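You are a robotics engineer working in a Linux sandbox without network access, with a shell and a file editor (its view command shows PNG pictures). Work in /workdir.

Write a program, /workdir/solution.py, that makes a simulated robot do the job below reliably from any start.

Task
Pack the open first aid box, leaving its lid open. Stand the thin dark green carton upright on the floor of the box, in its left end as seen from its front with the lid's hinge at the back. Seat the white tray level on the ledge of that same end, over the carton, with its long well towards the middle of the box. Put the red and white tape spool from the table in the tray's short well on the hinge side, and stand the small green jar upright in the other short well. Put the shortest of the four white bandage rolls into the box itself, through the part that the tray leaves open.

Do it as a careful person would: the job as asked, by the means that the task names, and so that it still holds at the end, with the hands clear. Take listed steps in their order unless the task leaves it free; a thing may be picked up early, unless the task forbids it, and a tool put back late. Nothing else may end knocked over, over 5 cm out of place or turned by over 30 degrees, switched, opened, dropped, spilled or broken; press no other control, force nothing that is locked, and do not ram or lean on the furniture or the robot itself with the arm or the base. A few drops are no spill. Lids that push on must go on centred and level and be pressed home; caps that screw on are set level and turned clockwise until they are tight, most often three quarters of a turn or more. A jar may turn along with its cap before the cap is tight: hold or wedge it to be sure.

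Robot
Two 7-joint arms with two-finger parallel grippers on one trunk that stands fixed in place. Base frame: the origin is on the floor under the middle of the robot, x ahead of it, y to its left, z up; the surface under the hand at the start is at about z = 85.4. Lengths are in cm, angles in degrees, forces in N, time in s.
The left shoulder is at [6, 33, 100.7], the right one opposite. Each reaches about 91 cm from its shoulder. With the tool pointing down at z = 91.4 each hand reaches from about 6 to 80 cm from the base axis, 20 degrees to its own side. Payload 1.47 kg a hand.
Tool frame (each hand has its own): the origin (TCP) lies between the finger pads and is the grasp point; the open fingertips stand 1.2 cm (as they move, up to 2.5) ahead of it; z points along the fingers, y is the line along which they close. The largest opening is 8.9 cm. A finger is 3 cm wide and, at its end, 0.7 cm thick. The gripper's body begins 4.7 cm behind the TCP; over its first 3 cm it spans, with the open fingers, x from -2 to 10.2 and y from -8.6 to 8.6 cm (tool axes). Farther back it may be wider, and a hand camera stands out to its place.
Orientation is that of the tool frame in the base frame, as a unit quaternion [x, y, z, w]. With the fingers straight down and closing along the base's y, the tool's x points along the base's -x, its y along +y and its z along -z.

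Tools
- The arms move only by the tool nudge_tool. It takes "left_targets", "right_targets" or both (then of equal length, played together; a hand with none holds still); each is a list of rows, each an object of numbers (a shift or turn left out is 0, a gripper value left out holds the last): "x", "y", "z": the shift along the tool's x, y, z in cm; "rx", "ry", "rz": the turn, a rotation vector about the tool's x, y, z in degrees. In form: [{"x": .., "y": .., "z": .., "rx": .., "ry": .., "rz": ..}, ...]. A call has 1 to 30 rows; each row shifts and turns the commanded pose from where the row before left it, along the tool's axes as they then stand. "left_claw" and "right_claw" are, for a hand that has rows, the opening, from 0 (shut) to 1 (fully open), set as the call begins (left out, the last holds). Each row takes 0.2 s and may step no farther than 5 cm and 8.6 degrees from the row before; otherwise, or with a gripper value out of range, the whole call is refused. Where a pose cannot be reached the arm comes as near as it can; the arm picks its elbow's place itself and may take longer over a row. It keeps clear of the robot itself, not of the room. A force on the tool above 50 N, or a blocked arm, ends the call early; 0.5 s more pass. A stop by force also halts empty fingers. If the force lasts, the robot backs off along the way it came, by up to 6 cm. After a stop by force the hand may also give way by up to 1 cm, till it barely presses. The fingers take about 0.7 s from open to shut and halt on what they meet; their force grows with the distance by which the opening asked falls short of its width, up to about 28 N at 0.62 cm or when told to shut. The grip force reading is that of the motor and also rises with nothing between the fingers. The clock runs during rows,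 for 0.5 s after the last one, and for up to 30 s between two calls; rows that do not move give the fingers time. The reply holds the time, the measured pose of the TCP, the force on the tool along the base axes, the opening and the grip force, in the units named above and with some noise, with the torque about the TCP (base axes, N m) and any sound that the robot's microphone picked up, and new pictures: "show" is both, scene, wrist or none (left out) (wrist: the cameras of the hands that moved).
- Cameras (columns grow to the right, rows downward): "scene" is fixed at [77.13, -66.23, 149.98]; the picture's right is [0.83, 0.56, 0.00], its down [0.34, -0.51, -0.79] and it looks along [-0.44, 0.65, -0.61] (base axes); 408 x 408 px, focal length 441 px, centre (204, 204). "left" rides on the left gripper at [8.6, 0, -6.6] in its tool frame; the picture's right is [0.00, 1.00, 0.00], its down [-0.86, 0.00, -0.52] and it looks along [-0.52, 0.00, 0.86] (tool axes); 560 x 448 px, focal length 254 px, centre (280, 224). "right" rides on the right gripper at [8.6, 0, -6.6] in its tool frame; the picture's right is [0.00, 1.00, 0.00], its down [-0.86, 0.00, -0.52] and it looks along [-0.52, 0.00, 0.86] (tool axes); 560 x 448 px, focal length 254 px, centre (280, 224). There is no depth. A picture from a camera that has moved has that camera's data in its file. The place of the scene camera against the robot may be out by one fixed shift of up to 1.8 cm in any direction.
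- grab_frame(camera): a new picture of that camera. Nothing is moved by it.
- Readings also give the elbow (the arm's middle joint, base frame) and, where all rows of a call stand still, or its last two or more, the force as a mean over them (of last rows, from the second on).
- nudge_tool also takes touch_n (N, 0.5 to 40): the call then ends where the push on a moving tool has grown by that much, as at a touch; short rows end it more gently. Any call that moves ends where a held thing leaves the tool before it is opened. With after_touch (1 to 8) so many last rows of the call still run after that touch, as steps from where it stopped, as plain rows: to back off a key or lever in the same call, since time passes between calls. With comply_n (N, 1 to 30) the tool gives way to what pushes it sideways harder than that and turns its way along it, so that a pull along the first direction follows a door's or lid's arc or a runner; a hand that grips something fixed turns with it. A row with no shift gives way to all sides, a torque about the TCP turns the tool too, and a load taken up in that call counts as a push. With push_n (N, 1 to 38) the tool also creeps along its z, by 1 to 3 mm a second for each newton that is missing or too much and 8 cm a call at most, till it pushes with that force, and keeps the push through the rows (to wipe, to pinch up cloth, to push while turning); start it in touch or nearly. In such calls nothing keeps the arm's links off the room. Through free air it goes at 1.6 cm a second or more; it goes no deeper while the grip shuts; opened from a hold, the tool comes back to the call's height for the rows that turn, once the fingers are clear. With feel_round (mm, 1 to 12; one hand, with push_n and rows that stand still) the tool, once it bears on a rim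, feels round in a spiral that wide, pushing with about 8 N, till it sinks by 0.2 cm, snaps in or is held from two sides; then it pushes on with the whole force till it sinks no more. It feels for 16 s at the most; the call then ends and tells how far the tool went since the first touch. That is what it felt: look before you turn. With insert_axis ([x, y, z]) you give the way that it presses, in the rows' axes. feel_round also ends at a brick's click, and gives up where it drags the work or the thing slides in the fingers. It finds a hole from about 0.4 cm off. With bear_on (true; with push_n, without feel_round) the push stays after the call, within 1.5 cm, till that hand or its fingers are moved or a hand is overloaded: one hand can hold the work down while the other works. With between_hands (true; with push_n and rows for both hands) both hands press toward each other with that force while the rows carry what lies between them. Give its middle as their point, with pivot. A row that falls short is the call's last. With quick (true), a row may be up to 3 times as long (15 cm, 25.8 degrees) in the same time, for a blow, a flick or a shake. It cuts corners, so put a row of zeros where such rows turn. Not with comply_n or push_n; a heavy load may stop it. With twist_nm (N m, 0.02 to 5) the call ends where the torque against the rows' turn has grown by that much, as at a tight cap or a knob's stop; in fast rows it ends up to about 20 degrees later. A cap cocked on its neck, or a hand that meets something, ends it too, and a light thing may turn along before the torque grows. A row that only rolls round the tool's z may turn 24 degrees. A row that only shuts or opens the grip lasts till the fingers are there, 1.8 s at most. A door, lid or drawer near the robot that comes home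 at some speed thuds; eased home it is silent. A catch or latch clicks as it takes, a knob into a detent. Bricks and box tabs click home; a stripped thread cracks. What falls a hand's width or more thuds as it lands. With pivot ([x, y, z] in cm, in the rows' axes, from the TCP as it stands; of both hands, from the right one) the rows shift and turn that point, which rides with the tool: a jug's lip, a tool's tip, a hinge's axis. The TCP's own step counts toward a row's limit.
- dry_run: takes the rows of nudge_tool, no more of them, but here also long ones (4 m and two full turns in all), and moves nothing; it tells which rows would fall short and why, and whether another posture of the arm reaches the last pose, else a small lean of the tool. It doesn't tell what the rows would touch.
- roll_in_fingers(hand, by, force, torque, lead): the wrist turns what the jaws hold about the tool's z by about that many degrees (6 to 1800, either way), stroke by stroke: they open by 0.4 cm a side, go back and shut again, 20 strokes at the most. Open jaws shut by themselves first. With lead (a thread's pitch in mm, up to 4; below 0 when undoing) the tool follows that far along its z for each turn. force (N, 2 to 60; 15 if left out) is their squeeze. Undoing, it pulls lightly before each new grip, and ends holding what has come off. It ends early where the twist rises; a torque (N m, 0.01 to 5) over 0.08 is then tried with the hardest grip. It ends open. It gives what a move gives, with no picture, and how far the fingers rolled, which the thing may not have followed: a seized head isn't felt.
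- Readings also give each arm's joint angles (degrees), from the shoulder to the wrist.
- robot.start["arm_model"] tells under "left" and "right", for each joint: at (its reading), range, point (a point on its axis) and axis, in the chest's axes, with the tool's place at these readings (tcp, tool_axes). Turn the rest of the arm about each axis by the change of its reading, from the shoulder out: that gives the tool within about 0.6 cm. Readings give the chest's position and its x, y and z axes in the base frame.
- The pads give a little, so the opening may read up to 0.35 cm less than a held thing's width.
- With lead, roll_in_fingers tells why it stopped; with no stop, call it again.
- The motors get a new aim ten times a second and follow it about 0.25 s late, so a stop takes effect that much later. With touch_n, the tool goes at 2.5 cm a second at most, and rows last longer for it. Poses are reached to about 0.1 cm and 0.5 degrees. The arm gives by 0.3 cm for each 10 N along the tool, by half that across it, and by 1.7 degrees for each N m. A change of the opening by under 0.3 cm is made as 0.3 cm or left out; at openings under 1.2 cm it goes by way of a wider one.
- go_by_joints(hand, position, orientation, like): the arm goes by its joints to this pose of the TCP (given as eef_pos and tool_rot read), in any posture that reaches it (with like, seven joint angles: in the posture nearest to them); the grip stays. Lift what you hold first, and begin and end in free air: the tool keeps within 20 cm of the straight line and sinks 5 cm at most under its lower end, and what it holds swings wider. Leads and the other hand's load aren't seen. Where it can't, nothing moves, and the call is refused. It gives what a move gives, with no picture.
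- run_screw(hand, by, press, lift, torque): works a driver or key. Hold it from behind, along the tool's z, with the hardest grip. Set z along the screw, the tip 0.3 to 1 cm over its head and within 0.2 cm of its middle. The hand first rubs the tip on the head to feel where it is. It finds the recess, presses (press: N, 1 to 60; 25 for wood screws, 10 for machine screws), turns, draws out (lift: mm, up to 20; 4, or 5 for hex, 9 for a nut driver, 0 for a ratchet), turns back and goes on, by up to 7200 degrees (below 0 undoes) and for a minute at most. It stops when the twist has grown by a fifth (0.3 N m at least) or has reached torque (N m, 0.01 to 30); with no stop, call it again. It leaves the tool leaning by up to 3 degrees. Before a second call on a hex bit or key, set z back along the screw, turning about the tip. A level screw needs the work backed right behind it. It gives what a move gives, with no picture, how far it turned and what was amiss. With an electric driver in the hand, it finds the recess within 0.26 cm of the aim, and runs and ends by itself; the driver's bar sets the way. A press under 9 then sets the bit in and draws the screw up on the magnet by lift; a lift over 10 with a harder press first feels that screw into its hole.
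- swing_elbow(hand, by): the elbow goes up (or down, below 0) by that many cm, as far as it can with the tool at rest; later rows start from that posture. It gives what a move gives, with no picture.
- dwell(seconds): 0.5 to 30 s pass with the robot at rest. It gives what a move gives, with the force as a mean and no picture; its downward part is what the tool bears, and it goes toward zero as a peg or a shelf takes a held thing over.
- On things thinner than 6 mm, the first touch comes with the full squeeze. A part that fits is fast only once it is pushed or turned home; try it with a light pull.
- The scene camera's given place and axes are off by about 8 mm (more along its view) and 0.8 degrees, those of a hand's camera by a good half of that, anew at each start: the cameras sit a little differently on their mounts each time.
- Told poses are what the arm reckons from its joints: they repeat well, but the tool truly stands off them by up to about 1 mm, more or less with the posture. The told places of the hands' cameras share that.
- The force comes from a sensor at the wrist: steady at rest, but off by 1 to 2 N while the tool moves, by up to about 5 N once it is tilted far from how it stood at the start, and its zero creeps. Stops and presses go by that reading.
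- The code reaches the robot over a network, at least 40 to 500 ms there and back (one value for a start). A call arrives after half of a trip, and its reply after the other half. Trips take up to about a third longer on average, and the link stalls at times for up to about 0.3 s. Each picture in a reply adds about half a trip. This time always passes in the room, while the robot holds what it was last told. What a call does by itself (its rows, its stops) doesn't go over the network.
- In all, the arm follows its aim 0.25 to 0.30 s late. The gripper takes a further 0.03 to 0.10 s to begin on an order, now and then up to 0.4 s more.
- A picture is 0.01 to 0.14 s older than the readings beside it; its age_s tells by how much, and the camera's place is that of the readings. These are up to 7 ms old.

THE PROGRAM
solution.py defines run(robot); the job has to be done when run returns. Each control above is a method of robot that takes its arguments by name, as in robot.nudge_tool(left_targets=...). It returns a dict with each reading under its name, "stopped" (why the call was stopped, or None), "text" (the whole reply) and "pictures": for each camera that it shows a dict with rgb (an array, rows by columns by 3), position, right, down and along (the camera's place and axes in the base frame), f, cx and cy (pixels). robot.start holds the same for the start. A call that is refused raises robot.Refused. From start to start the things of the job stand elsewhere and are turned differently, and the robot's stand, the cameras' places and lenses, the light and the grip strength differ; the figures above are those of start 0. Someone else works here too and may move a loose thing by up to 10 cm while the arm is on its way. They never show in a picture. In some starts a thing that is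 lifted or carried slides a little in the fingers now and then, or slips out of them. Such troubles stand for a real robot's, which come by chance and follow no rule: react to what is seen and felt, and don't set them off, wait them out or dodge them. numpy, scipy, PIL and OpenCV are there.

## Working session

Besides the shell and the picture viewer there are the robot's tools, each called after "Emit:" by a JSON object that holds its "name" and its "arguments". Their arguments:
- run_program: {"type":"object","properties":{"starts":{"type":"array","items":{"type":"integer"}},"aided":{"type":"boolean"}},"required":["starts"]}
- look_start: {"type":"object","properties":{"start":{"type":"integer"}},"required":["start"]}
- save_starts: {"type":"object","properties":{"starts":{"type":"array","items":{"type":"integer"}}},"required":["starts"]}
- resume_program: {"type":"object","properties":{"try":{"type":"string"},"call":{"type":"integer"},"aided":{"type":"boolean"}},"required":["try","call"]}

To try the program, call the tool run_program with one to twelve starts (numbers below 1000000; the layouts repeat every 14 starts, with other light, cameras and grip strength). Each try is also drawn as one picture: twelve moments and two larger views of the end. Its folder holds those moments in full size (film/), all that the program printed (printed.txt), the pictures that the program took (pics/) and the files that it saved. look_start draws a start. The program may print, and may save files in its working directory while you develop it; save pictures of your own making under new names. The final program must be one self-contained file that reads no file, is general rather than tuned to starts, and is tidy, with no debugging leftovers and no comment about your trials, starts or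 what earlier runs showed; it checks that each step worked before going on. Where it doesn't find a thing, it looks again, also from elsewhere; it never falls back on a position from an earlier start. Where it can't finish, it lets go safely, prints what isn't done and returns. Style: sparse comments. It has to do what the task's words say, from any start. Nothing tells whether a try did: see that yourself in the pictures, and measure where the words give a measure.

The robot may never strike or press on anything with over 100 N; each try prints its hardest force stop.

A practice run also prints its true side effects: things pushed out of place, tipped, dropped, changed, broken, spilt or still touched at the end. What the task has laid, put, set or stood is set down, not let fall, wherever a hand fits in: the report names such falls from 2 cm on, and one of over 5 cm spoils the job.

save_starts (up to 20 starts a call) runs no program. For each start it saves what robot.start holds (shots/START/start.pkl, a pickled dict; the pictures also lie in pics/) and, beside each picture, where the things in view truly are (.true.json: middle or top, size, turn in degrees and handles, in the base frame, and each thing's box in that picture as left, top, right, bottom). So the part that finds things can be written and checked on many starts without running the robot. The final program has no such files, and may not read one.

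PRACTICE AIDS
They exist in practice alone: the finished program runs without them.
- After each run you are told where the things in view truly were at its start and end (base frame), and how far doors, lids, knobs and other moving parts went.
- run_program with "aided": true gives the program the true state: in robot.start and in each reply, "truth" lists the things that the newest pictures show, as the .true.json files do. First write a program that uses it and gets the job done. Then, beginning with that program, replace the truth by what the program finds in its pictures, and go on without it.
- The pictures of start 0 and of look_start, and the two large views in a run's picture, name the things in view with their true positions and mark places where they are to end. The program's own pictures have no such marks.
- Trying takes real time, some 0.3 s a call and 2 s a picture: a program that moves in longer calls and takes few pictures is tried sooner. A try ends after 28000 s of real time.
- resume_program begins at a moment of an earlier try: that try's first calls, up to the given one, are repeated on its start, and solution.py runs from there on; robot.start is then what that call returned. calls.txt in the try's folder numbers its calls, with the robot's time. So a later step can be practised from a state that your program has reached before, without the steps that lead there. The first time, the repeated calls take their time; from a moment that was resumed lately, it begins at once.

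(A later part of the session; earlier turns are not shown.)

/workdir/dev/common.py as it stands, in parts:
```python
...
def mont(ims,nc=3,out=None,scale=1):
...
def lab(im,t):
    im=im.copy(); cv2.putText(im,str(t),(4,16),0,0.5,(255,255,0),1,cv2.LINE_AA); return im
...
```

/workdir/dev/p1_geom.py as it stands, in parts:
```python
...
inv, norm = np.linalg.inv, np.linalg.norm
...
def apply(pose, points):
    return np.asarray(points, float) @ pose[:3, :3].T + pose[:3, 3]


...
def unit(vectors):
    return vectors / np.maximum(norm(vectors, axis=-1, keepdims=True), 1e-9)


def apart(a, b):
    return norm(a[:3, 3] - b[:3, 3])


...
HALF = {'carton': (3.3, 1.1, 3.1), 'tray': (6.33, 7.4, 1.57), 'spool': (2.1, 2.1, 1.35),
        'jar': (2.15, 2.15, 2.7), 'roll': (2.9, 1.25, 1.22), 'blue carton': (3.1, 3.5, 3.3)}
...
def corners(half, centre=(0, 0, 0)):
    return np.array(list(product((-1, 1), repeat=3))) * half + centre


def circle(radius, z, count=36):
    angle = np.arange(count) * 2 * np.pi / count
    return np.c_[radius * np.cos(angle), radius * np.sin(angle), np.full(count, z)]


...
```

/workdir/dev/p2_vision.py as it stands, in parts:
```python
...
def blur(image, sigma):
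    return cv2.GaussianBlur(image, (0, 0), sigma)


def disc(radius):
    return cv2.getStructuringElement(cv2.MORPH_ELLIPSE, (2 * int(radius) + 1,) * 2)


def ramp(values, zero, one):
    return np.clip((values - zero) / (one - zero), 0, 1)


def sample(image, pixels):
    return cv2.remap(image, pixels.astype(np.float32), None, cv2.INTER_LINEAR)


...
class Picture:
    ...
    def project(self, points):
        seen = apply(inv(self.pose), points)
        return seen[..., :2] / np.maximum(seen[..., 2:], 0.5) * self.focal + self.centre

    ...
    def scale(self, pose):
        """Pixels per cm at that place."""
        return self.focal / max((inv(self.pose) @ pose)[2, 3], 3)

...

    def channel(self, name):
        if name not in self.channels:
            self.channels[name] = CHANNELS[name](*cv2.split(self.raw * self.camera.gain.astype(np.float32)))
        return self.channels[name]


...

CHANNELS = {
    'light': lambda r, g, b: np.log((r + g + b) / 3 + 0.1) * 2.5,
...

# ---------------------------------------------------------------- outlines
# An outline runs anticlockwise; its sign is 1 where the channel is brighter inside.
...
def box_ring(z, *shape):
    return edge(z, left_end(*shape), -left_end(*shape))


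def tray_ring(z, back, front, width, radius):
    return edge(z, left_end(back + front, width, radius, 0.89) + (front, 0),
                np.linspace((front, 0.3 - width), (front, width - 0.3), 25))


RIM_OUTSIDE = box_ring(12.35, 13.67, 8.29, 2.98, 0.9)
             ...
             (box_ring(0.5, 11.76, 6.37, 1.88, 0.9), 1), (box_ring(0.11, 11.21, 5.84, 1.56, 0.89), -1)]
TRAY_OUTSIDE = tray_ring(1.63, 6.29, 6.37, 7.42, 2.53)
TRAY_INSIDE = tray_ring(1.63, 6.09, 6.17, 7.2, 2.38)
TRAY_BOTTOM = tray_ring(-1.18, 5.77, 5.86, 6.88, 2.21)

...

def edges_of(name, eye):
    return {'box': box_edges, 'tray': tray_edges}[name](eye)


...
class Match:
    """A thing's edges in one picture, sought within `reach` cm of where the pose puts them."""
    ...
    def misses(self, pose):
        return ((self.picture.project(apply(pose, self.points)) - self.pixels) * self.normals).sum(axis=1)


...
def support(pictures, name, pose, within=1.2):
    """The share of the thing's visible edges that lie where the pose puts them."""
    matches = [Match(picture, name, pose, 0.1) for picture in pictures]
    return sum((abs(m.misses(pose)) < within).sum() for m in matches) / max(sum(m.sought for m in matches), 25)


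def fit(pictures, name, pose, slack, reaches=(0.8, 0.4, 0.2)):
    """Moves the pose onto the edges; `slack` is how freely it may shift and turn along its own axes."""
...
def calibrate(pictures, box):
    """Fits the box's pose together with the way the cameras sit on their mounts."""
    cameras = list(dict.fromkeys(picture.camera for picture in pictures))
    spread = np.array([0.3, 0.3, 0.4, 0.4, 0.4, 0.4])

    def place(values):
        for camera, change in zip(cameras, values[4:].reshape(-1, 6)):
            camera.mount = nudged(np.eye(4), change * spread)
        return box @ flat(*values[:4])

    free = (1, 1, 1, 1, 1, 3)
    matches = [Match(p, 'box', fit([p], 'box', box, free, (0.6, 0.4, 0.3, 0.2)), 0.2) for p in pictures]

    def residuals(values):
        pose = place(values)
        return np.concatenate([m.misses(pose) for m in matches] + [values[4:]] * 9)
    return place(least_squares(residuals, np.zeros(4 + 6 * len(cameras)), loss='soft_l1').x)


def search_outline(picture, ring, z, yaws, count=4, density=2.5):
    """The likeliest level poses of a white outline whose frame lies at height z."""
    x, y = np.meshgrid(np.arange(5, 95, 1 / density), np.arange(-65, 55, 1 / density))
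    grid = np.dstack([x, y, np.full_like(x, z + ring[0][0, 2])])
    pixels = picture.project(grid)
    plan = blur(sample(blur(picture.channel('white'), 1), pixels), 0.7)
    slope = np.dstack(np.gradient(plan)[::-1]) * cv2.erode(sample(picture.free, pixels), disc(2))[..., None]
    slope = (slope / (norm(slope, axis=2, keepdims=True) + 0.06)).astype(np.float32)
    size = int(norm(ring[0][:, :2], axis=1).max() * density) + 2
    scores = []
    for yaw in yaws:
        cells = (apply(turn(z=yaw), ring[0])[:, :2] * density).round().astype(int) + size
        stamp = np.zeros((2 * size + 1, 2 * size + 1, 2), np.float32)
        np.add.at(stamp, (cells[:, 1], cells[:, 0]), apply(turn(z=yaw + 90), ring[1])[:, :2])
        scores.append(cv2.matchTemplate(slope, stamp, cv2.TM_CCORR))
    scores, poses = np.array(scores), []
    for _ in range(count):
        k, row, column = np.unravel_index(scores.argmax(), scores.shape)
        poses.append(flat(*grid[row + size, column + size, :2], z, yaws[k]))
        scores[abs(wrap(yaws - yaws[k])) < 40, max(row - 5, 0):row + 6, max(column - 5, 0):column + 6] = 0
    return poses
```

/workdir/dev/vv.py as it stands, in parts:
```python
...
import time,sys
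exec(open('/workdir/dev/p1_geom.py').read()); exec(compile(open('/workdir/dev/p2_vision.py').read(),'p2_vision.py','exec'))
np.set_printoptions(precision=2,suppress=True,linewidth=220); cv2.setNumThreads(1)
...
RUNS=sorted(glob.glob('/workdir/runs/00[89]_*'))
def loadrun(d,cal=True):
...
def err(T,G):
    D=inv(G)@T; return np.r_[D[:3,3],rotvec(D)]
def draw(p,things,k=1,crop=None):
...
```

View /workdir/dev/v/a.png

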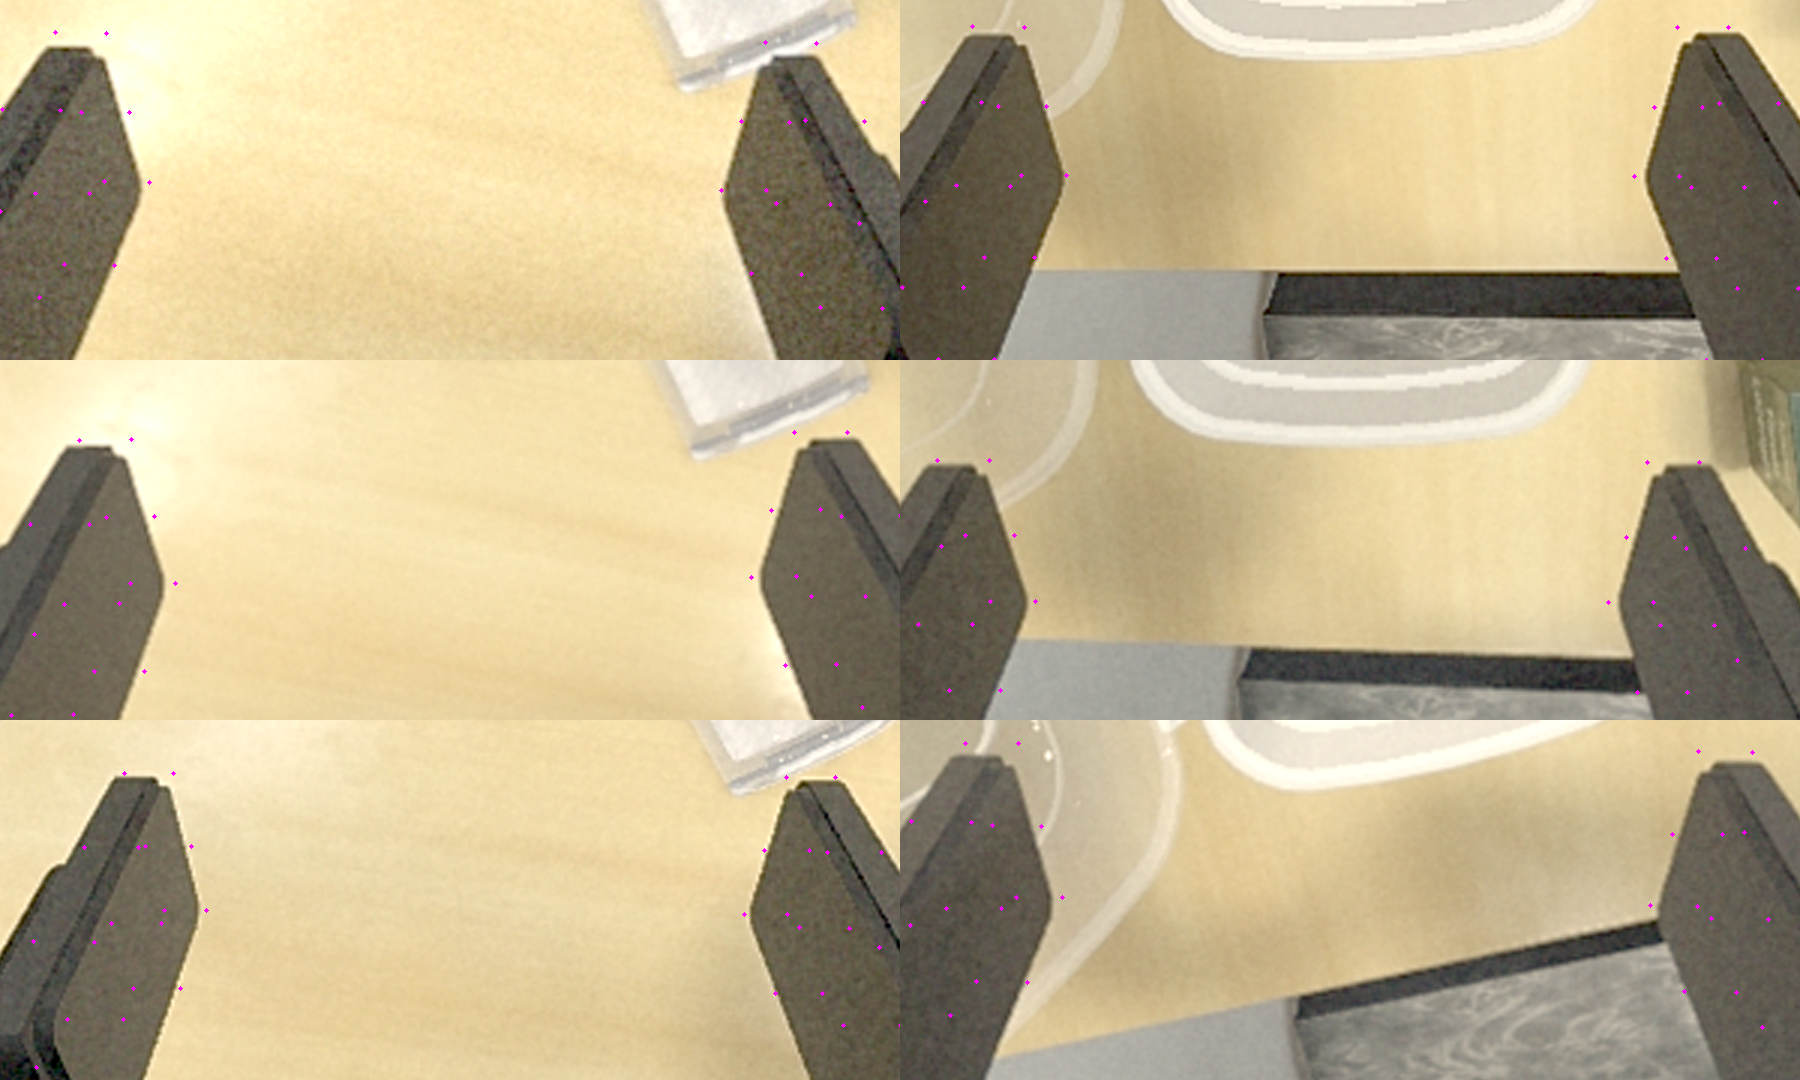

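```bash
cd /workdir/dev; python3 - <<'E'
s=open('p2_vision.py').read()
s=s.replace('''def edges_of(name, eye):
    return {'box': box_edges, 'tray': tray_edges}[name](eye)
''','''FING=np.array([1.45,5.1,1.1,4.5,4.5])
def finger_edges(eye):
    a,b,c,d,e=FING
    lines = np.array([[(-1.4, -e, -1.8), (-1.4, -e, 0.8)], [(-1.1, -d, 1.1), (1.1, -d, 1.1)],
                      [(1.45, -4.7, c), (1.45, -5.0, c)], [(1.45, -b, 0.9), (1.45, -b, 0.2)]])
    lines = [np.linspace(*ends, 6) for ends in np.r_[lines, lines[:, ::-1] * (1, -1, 1)]]
    return [((line, unit(np.gradient(line, axis=0))), 'light', -1) for line in lines]


def edges_of(name, eye):
    return {'box': box_edges, 'tray': tray_edges, 'fingers': finger_edges}[name](eye)
''')
a=s.index("    free = (1, 1, 1, 1, 1, 3)"); b=s.index("def search_outline")
s=s[:a]+'''    def own_fit(picture):
        poses = [fit([picture], 'box', box, (1, 1, 1, 1, 1, 3), (reach, 0.5, 0.3, 0.2)) for reach in (0.5, 1.5)]
        return max(poses, key=lambda pose: support([picture], 'box', pose))

    rims = [Match(p, 'box', own_fit(p), 0.2) for p in pictures]
    tips = [Match(p, 'fingers', fit([p], 'fingers', p.tool, (1, 1, 1, 1, 1, 1)), 0.2)
            for p in map(Picture.whole, pictures)]

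    def residuals(values):
        pose = place(values)
        return np.concatenate([m.misses(pose) for m in rims] + [WF*m.misses(m.picture.tool) for m in tips]
                              + [values[4:]] * 9)
    B=place(least_squares(residuals, np.zeros(4 + 6 * len(cameras)), loss='soft_l1').x)
    TIPS.extend(tips)
    return B
WF=1; TIPS=[]

'''+s[b:]
s=s.replace('''    def channel(self''','''    def whole(self):
        other = copy(self)
        other.free = np.ones_like(self.free)
        return other

    def channel(self''')
open('p2_vision.py','w').write(s)
E
cat > t3.py <<'E'
import vv
from vv import *
vv.WF=float(sys.argv[1]); E=[]
for d in RUNS:
    ps,C=loadrun(d,False); t0=time.time()
    p=ps[0]; B=fit([p],'box',search_outline(p,RIM_OUTSIDE,85.4,np.arange(-180,0,3.),1)[0],(1,1,1,0,0,3))
    cal=[p for p in ps if p.tag in('cal','survey')]
    B=calibrate(cal,B); E.append(err(B,p.P['box'])[[0,1,2,5]])
    print(d[-8:],E[-1],np.array([support([p],'box',B) for p in cal]),round(time.time()-t0,1),[p.opening if 0 else len(m.points) for m in vv.TIPS[-8:]])
    pickle.dump(({h:C[h].mount for h in C},B),open(d+'/cal.pkl','wb'))
print(np.mean(E,0),np.std(E,0))
X=np.vstack([m.points for m in vv.TIPS]); e=np.concatenate([m.misses(m.picture.tool) for m in vv.TIPS])
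for nm,k in (('far',X[:,0]==-1.4),('padtip',(abs(X[:,0])<1.2)),('top',(X[:,0]==1.45)&(X[:,2]>.95)),('outer',(X[:,0]==1.45)&(X[:,2]<.95))): print(nm,np.median(e[k&(X[:,1]>0)]).round(2),np.median(e[k&(X[:,1]<0)]).round(2),np.std(e[k]).round(2))
E
python3 t3.py 0
```

```text
8_start0 [-0.04  0.03 -0.3   0.5 ] [0.93 0.93 0.94 0.94 0.85 0.94 0.9  0.86] 1.2 [47, 48, 48, 48, 46, 48, 48, 47]
8_start1 [ 0.02 -0.11 -0.12  0.21] [0.84 0.95 0.94 0.94 0.92 0.94 0.93 0.93] 1.2 [47, 48, 48, 48, 43, 48, 48, 47]
8_start2 [ 0.02 -0.02 -0.01  0.11] [0.87 0.94 0.94 0.94 0.91 0.94 0.93 0.95] 1.2 [47, 48, 48, 48, 42, 48, 48, 48]
8_start4 [-0.01  0.   -0.06 -0.34] [0.94 0.94 0.95 0.91 0.94 0.94 0.93 0.93] 1.1 [48, 48, 48, 48, 46, 46, 48, 48]
8_start8 [-0.01 -0.02 -0.37 -0.1 ] [0.88 0.94 0.94 0.94 0.9  0.94 0.92 0.93] 1.2 [48, 48, 48, 47, 47, 46, 47, 48]
_start10 [-0.05 -0.06  0.05 -0.45] [0.87 0.94 0.94 0.95 0.86 0.94 0.93 0.94] 1.1 [48, 47, 48, 48, 44, 47, 47, 48]
_start11 [-0.03 -0.08 -0.11 -0.06] [0.84 0.95 0.95 0.95 0.96 0.94 0.93 0.93] 1.1 [48, 48, 48, 47, 43, 48, 48, 48]
_start13 [ 0.07  0.   -0.06 -0.25] [0.9  0.94 0.94 0.94 0.83 0.95 0.93 0.94] 1.2 [47, 47, 48, 48, 45, 48, 48, 48]
_start17 [ 0.01 -0.03  0.08 -0.25] [0.96 0.94 0.94 0.94 0.84 0.94 0.93 0.94] 1.2 [48, 48, 48, 48, 38, 47, 48, 47]
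_start19 [-0.06 -0.06  0.01 -0.29] [0.92 0.94 0.94 0.93 0.87 0.95 0.93 0.94] 1.2 [46, 47, 48, 48, 44, 47, 48, 48]
_start21 [-0.03 -0.07 -0.14  0.03] [0.94 0.94 0.94 0.95 0.89 0.94 0.92 0.95] 1.2 [48, 47, 48, 48, 41, 46, 47, 47]
_start26 [ 0.01 -0.02  0.05  0.13] [0.88 0.95 0.94 0.95 0.77 0.88 0.92 0.91] 1.2 [47, 47, 48, 48, 48, 48, 48, 47]
9_start6 [-0.02  0.03  0.02 -0.11] [0.9  0.95 0.94 0.94 0.91 0.94 0.93 0.95] 1.1 [47, 48, 48, 48, 45, 48, 47, 48]
9_start9 [-0.07 -0.08 -0.02 -0.23] [0.94 0.95 0.94 0.92 0.94 0.94 0.93 0.95] 1.1 [48, 47, 48, 48, 39, 48, 48, 48]
[-0.02 -0.04 -0.07 -0.08] [0.04 0.04 0.13 0.24]
far 1.3 0.94 2.64
padtip -0.18 0.2 3.43
top 0.13 0.21 2.42
outer 3.18 3.47 3.36
```

```bash
cd /workdir/dev; sed -i 's/FING=np.array(\[1.45,5.1,1.1,4.5,4.5\])/FING=np.array([1.45,5.24,1.1,4.5,4.44])/' p2_vision.py; python3 t3.py 1 | cut -c1-82; python3 t3.py 3 | tail -5
```

```text
8_start0 [-0.05  0.01 -0.09  0.6 ] [0.93 0.93 0.95 0.93 0.84 0.93 0.82 0.87] 1.1 [
8_start1 [ 0.02 -0.11 -0.08  0.1 ] [0.84 0.95 0.95 0.94 0.91 0.94 0.93 0.93] 1.1 [
8_start2 [ 0.02 -0.02 -0.02  0.08] [0.88 0.94 0.94 0.94 0.91 0.94 0.92 0.95] 1.2 [
8_start4 [-0.01  0.   -0.06 -0.32] [0.94 0.94 0.94 0.9  0.94 0.94 0.93 0.93] 1.1 [
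8_start8 [-0.01 -0.04 -0.17 -0.07] [0.88 0.94 0.94 0.94 0.91 0.9  0.92 0.92] 1.1 [
_start10 [-0.05 -0.05 -0.05 -0.27] [0.87 0.93 0.94 0.95 0.85 0.94 0.93 0.94] 1.1 [
_start11 [-0.04 -0.09 -0.06  0.03] [0.84 0.95 0.95 0.95 0.96 0.94 0.93 0.94] 1.0 [
_start13 [ 0.07  0.   -0.09 -0.33] [0.91 0.94 0.94 0.94 0.84 0.95 0.92 0.94] 1.1 [
_start17 [ 0.01 -0.02  0.04 -0.28] [0.96 0.93 0.94 0.93 0.84 0.95 0.93 0.94] 1.1 [
_start19 [-0.06 -0.05 -0.04 -0.21] [0.92 0.94 0.94 0.93 0.88 0.94 0.93 0.94] 1.1 [
_start21 [-0.03 -0.07 -0.07 -0.  ] [0.93 0.93 0.93 0.95 0.88 0.94 0.91 0.95] 1.1 [
_start26 [ 0.01  0.   -0.05  0.04] [0.88 0.95 0.94 0.95 0.77 0.92 0.93 0.91] 1.2 [
9_start6 [-0.02  0.03 -0.02 -0.01] [0.89 0.95 0.94 0.94 0.91 0.94 0.92 0.95] 1.1 [
9_start9 [-0.07 -0.08 -0.07 -0.19] [0.94 0.95 0.94 0.92 0.94 0.94 0.93 0.95] 1.1 [
[-0.02 -0.03 -0.06 -0.06] [0.04 0.04 0.04 0.23]
far -0.08 -0.09 1.79
padtip 0.12 0.23 2.7
top -0.13 -0.13 1.7
outer 0.07 0.21 1.92
[-0.02 -0.03 -0.06 -0.06] [0.04 0.04 0.04 0.22]
far -0.07 -0.08 1.78
padtip 0.13 0.2 2.7
top -0.1 -0.15 1.7
outer 0.08 0.19 1.93
```

```bash
cd /workdir/dev; python3 - <<'E'
s=open('p2_vision.py').read()
s=s.replace("FING=np.array([1.45,5.24,1.1,4.5,4.44])\n","").replace("    a,b,c,d,e=FING\n","")
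s=s.replace("(-1.4, -e, -1.8), (-1.4, -e, 0.8)], [(-1.1, -d, 1.1), (1.1, -d, 1.1)","(-1.4, -4.44, -1.8), (-1.4, -4.44, 0.8)], [(-1.1, -4.5, 1.1), (1.1, -4.5, 1.1)").replace("(1.45, -4.7, c), (1.45, -5.0, c)], [(1.45, -b, 0.9), (1.45, -b, 0.2)","(1.45, -4.7, 1.1), (1.45, -5.0, 1.1)], [(1.45, -5.24, 0.9), (1.45, -5.24, 0.2)")
s=s.replace("WF*","").replace("    B=place(","    return place(").replace("    TIPS.extend(tips)\n    return B\nWF=1; TIPS=[]\n","\n")
for a,b in(('12.35','12.29'),('12.09','12.03'),('9.38','9.32'),('9.31','9.25'),('0.5','0.44'),('0.11','0.05')): s=s.replace(f'box_ring({a},',f'box_ring({b},')
s=s.replace('tray_ring(1.63','tray_ring(1.57').replace('tray_ring(-1.18','tray_ring(-1.24')
open('p2_vision.py','w').write(s)
s=open('t3.py').read(); s=s[:s.index("X=np.vstack")].replace(",[p.opening if 0 else len(m.points) for m in vv.TIPS[-8:]]","").replace("vv.WF=float(sys.argv[1]); ",""); open('t3.py','w').write(s)
E
python3 t3.py | tail -1
cat > t5.py <<'E'
from vv import *
D={k:[] for k in('carton','jar','spool','blue carton','roll','tray','wood','box','off')}
def hull(p,X,e):
    m=np.zeros_like(p.free); cv2.fillConvexPoly(m,cv2.convexHull(p.project(X).round().astype('i4')),1)
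    return (cv2.erode(m,disc(e)) if e>0 else cv2.dilate(m,disc(-e)))&p.free
rng=np.random.default_rng(0); crops=[]
for d in RUNS:
    ps,C=loadrun(d); print([(1/c.gain*[.9,.75,.45]).round() for c in C.values()],end='')
    for p in ps:
        if not(p.tag in('cal','survey') or 'above' in p.tag or 'pre' in p.tag): continue
        f=blur(p.raw,1)*p.camera.gain; allm=np.zeros_like(p.free)
        for n in HALF:
            X=np.r_[circle(1.8,HALF[n][2]),circle(2,-HALF[n][2])] if n=='jar' else circle(1.8,1.35) if n=='spool' else corners(np.array(HALF[n])*(.7 if n in('roll','tray') else 1))
            if n=='blue carton': X=X[1::2]
            if n not in p.P: continue
            allm|=hull(p,apply(p.P[n],corners(HALF[n])),-4)
            if n!='blue carton' and apart(p.P[n],p.B)<15: continue
            if p.tag in('cal','survey') and n in('roll','spool') or not(p.tag in('cal','survey') or p.tag.startswith(n)): continue
            v=f[hull(p,apply(p.P[n],X),2)>0]
            if len(v): D[n].append(rng.choice(v,200))
        bx=hull(p,apply(p.B,corners((14,9,6.3),(0,0,6.3))),-5)
        v=f[(hull(p,apply(p.B,corners((21,9,0),(3,-18,0))),2)&~allm&~bx)>0]
        if len(v): D['wood'].append(rng.choice(v,1500))
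        v=f[(p.free&~hull(p,apply(p.B,corners((50,35,0),(22,2,0))),-2)&~allm&~bx)>0]
        if len(v) and p.tag=='survey': D['off'].append(rng.choice(v,3000))
        if p.tag=='cal': D['box'].append(rng.choice(f[(hull(p,apply(p.B,corners((12,7,0),(0,0,12))),2)&~allm)>0],300))
ims=[]
for n,v in D.items():
    v=np.vstack(v); r,g,b=v.T
    for x,y,nm in((np.log((r+.03)/(g+.03)),np.log((b+.03)/(g+.03)),'r/g b/g'),(np.log((r+.03)/(g+.03)),g*2-1,'r/g g')):
        H=np.histogram2d(-y,x,200,[[-1,1],[-1,1]])[0]; im=(np.log1p(H)/np.log1p(H.max())*255).astype('u1'); im=cv2.resize(np.dstack([im]*3),(300,300),interpolation=0); im[::30,::3]=(0,120,0); im[::3,::30]=(0,120,0); im[150]=im[:,150]=(160,0,0); im[0]=im[:,0]=255
        ims.append(lab(im,n+' '+nm))
mont(ims,6,'v/a.png')
E
python3 t5.py
```

```text
[-0.02 -0.03  0.   -0.06] [0.04 0.04 0.04 0.23]
[array([108.,  97.,  70.]), array([116., 104.,  76.])][array([117., 100.,  68.]), array([113.,  99.,  68.])][array([139., 126.,  94.]), array([153., 140., 104.])][array([145., 136., 103.]), array([132., 124.,  89.])][array([97., 87., 60.]), array([104.,  91.,  64.])][array([110.,  96.,  67.]), array([122., 110.,  76.])][array([121., 113.,  81.]), array([131., 119.,  83.])][array([108.,  99.,  73.]), array([110., 101.,  73.])][array([97., 94., 72.]), array([114., 105.,  76.])][array([106.,  95.,  67.]), array([90., 83., 58.])][array([158., 148., 105.]), array([145., 132.,  90.])][array([122., 114.,  85.]), array([107., 110.,  83.])][array([111., 101.,  76.]), array([103.,  96.,  69.])][array([137., 122.,  87.]), array([126., 106.,  72.])]
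```

View /workdir/dev/v/a.png

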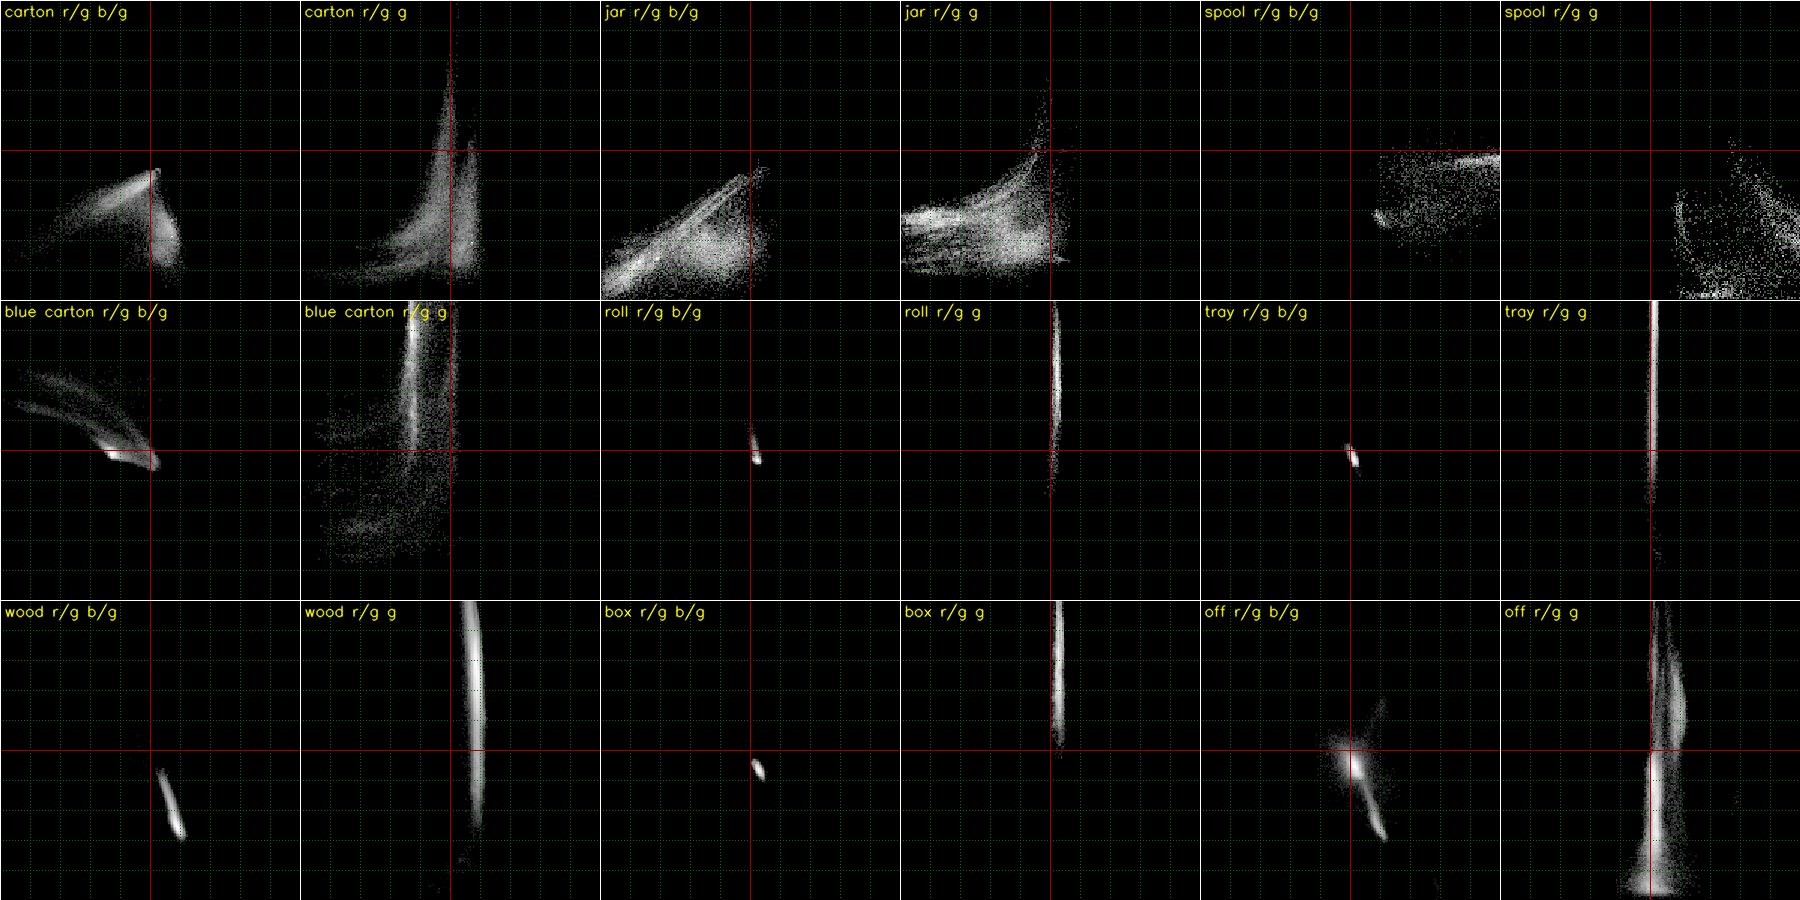

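```bash
cd /workdir/dev; python3 - <<'E'
s=open('p2_vision.py').read()
a=s.index("CHANNELS = {"); b=s.index("# ---------------------------------------------------------------- outlines")
s=s[:a]+'''def ratio(a, b):
    return np.log((blur(a, 1) + 0.04) / (blur(b, 1) + 0.04))


def lightness(r, g, b):
    return 2.5 * np.log((r + g + b) / 3 + 0.1)


def greenness(r, g, b):
    """Zero for wood, white and grey alike."""
    return (ratio(g, r) + 0.33 * ratio(g, b)) * ramp(ratio(g, b), 0.08, 0.2)


CHANNELS = {
    'light': lightness,
    'white': lambda r, g, b: 1.5 * ramp((b - 0.55 * r) / (b + 0.25), 0, 0.5),
    'green': greenness,
    'dark green': lambda *rgb: 0.25 * ramp(lightness(*rgb), -0.3, -2.8) + 0.3 * ramp(greenness(*rgb), 0.02, 0.2),
    'red': lambda r, g, b: 0.6 * ramp(ratio(r, g), 0.25, 1.0),
    'blue': lambda r, g, b: 0.5 * ramp(ratio(g, r) + 0.33 * ratio(g, b), 0.03, 0.2) * ramp(ratio(g, b), 0.4, 0.25),
}


'''+s[b:]
open('p2_vision.py','w').write(s)
E
cat > t6.py <<'E'
from vv import *
ims=[]
for d,i in ((0,4),(1,1),(11,9),(11,13),(9,31),(8,2)):
    ps,C=loadrun(RUNS[d]); p=ps[i]
    u=lambda a:(np.clip(a,0,1)*255).astype('u1')
    ims+=[lab(draw(p,[]),p.tag),u(p.channel('green')*5),u(p.channel('dark green')/.55),u(np.dstack([p.channel('red')/.6,p.channel('white')/1.5*.6,p.channel('blue')*2]))]
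mont(ims,4,'v/a.png',.65)
E
python3 t6.py
```

```text
(no output)
```

View /workdir/dev/v/a.png

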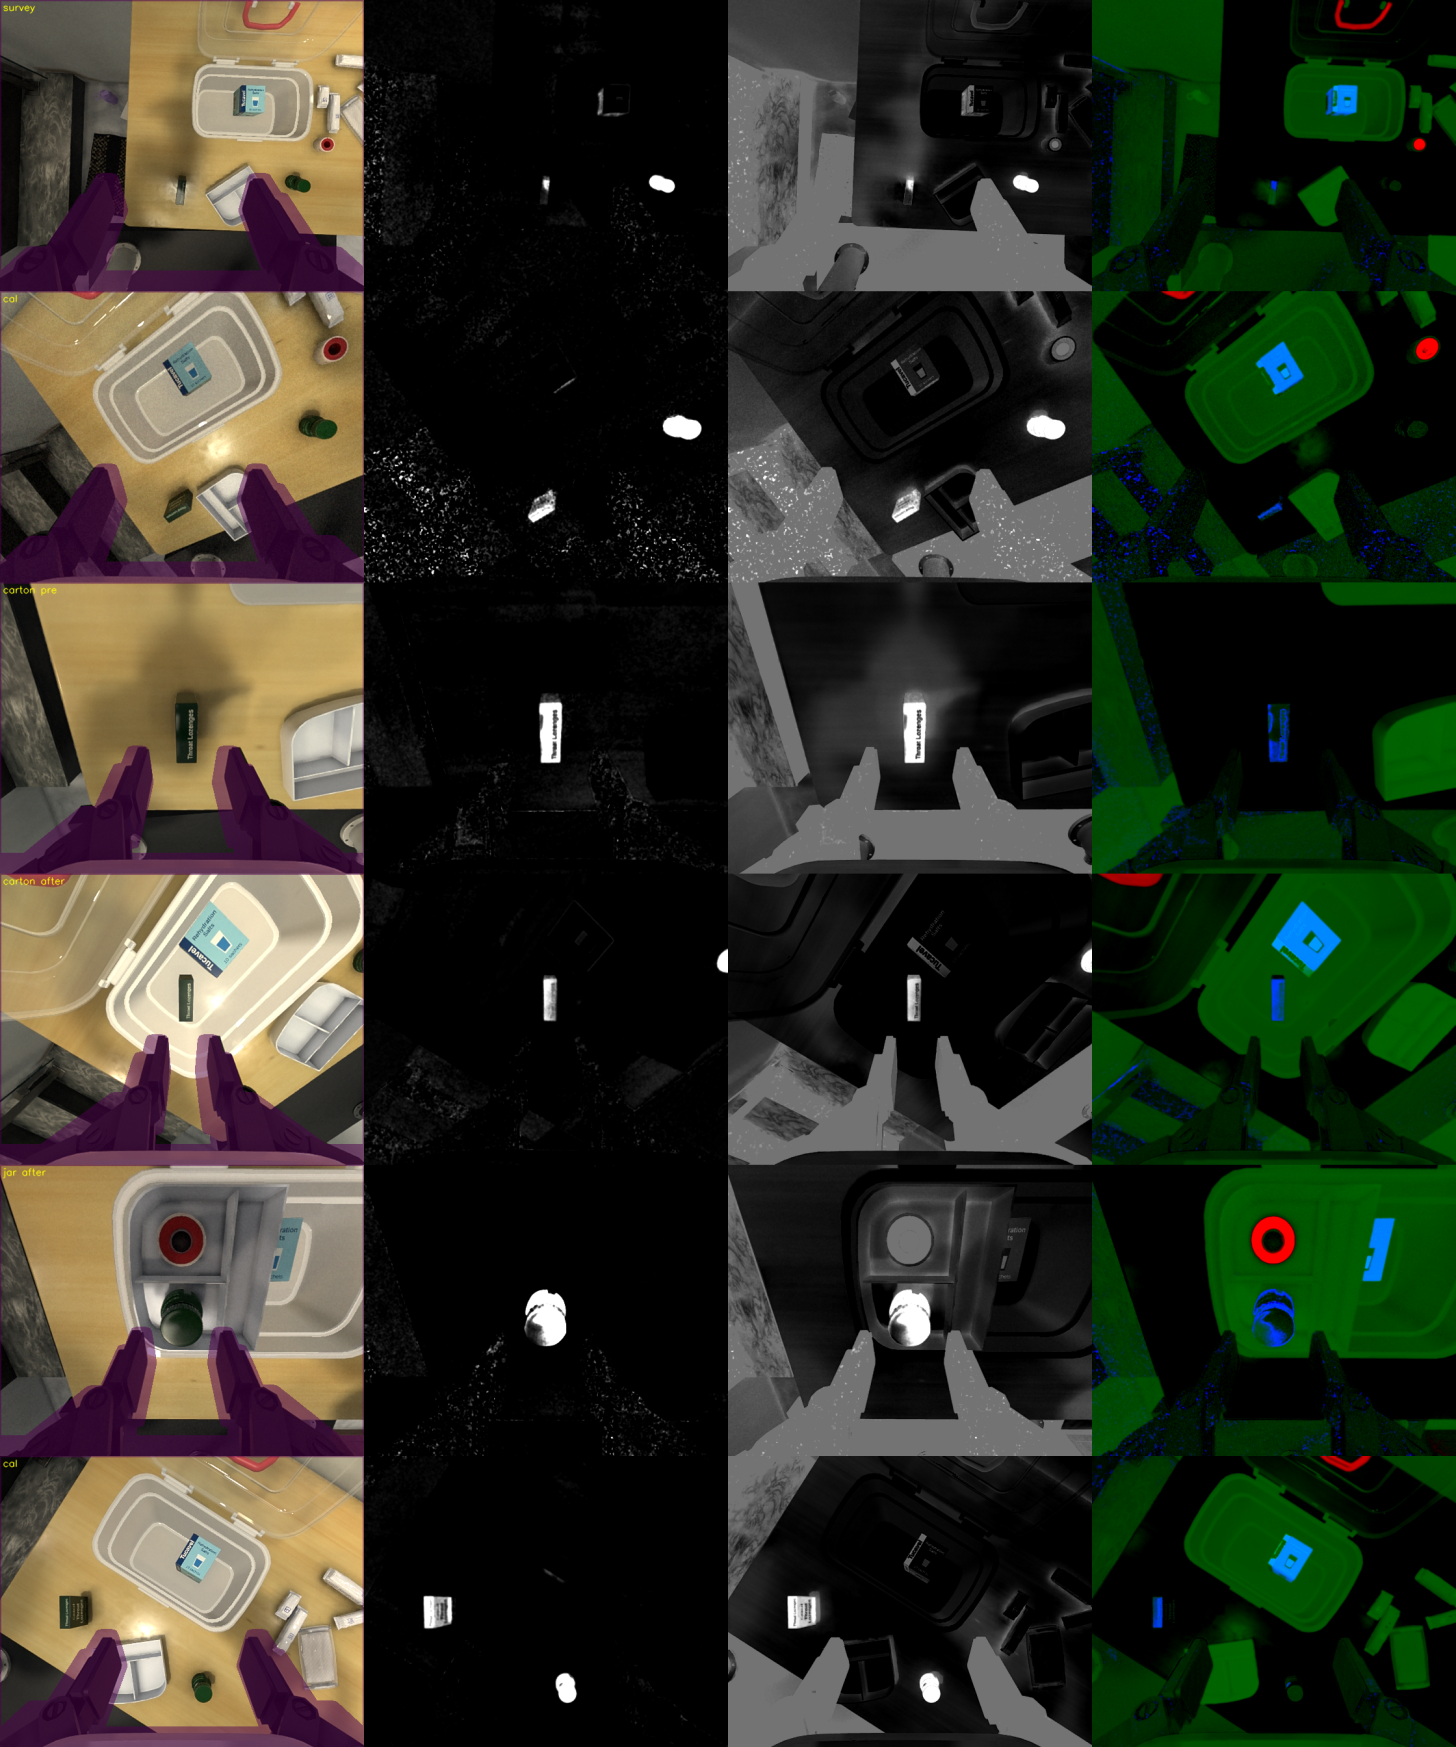

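```bash
cd /workdir/dev; cat > t7.py <<'E'
from vv import *
ims=[]; faces={1:[],-1:[]}
def crop(p,T,w,n=220):
    k=n/(w*p.scale(T)); c=p.project(T[:3,3]); M=np.array([[k,0,n/2-k*c[0]],[0,k,n/2-k*c[1]]])
    return cv2.warpAffine(np.clip(p.raw*p.camera.gain*220,0,255).astype('u1'),M,(n,n),flags=cv2.INTER_CUBIC)
for d in RUNS:
    ps,C=loadrun(d)
    for p in ps:
        if p.tag in('cal','tray above','survey') and apart(p.P['carton'],p.B)>15:
            T=p.P['carton']; eye=(inv(T)@p.pose)[:3,3]; s=int(np.sign(eye[1]))
            x,z=np.meshgrid(np.linspace(-3.6,3.6,220)*-s,np.linspace(3.6,-3.6,220)); uv=p.project(apply(T,np.dstack([x,x*0+1.1*s,z])))
            if sample(p.free,uv).mean()>.95: faces[s].append((abs(eye[1])/norm(eye)*p.scale(T),np.clip(sample(p.raw,uv)*p.camera.gain*400,0,255).astype('u1')))
    if d in RUNS[::2]:
        ims+=[lab(crop(p,p.P['roll'],10),p.tag) for p in ps if p.tag in('roll above','roll pre','roll after','end') or p is ps[3] or p is ps[6] or p.tag=='spool pre' or p.tag=='roll hover'][:8]
mont([f for s in faces for _,f in sorted(faces[s],key=lambda a:-a[0])[:4]]+ims[:40],8,'v/a.png')
E
python3 t7.py
```

```text
(no output)
```

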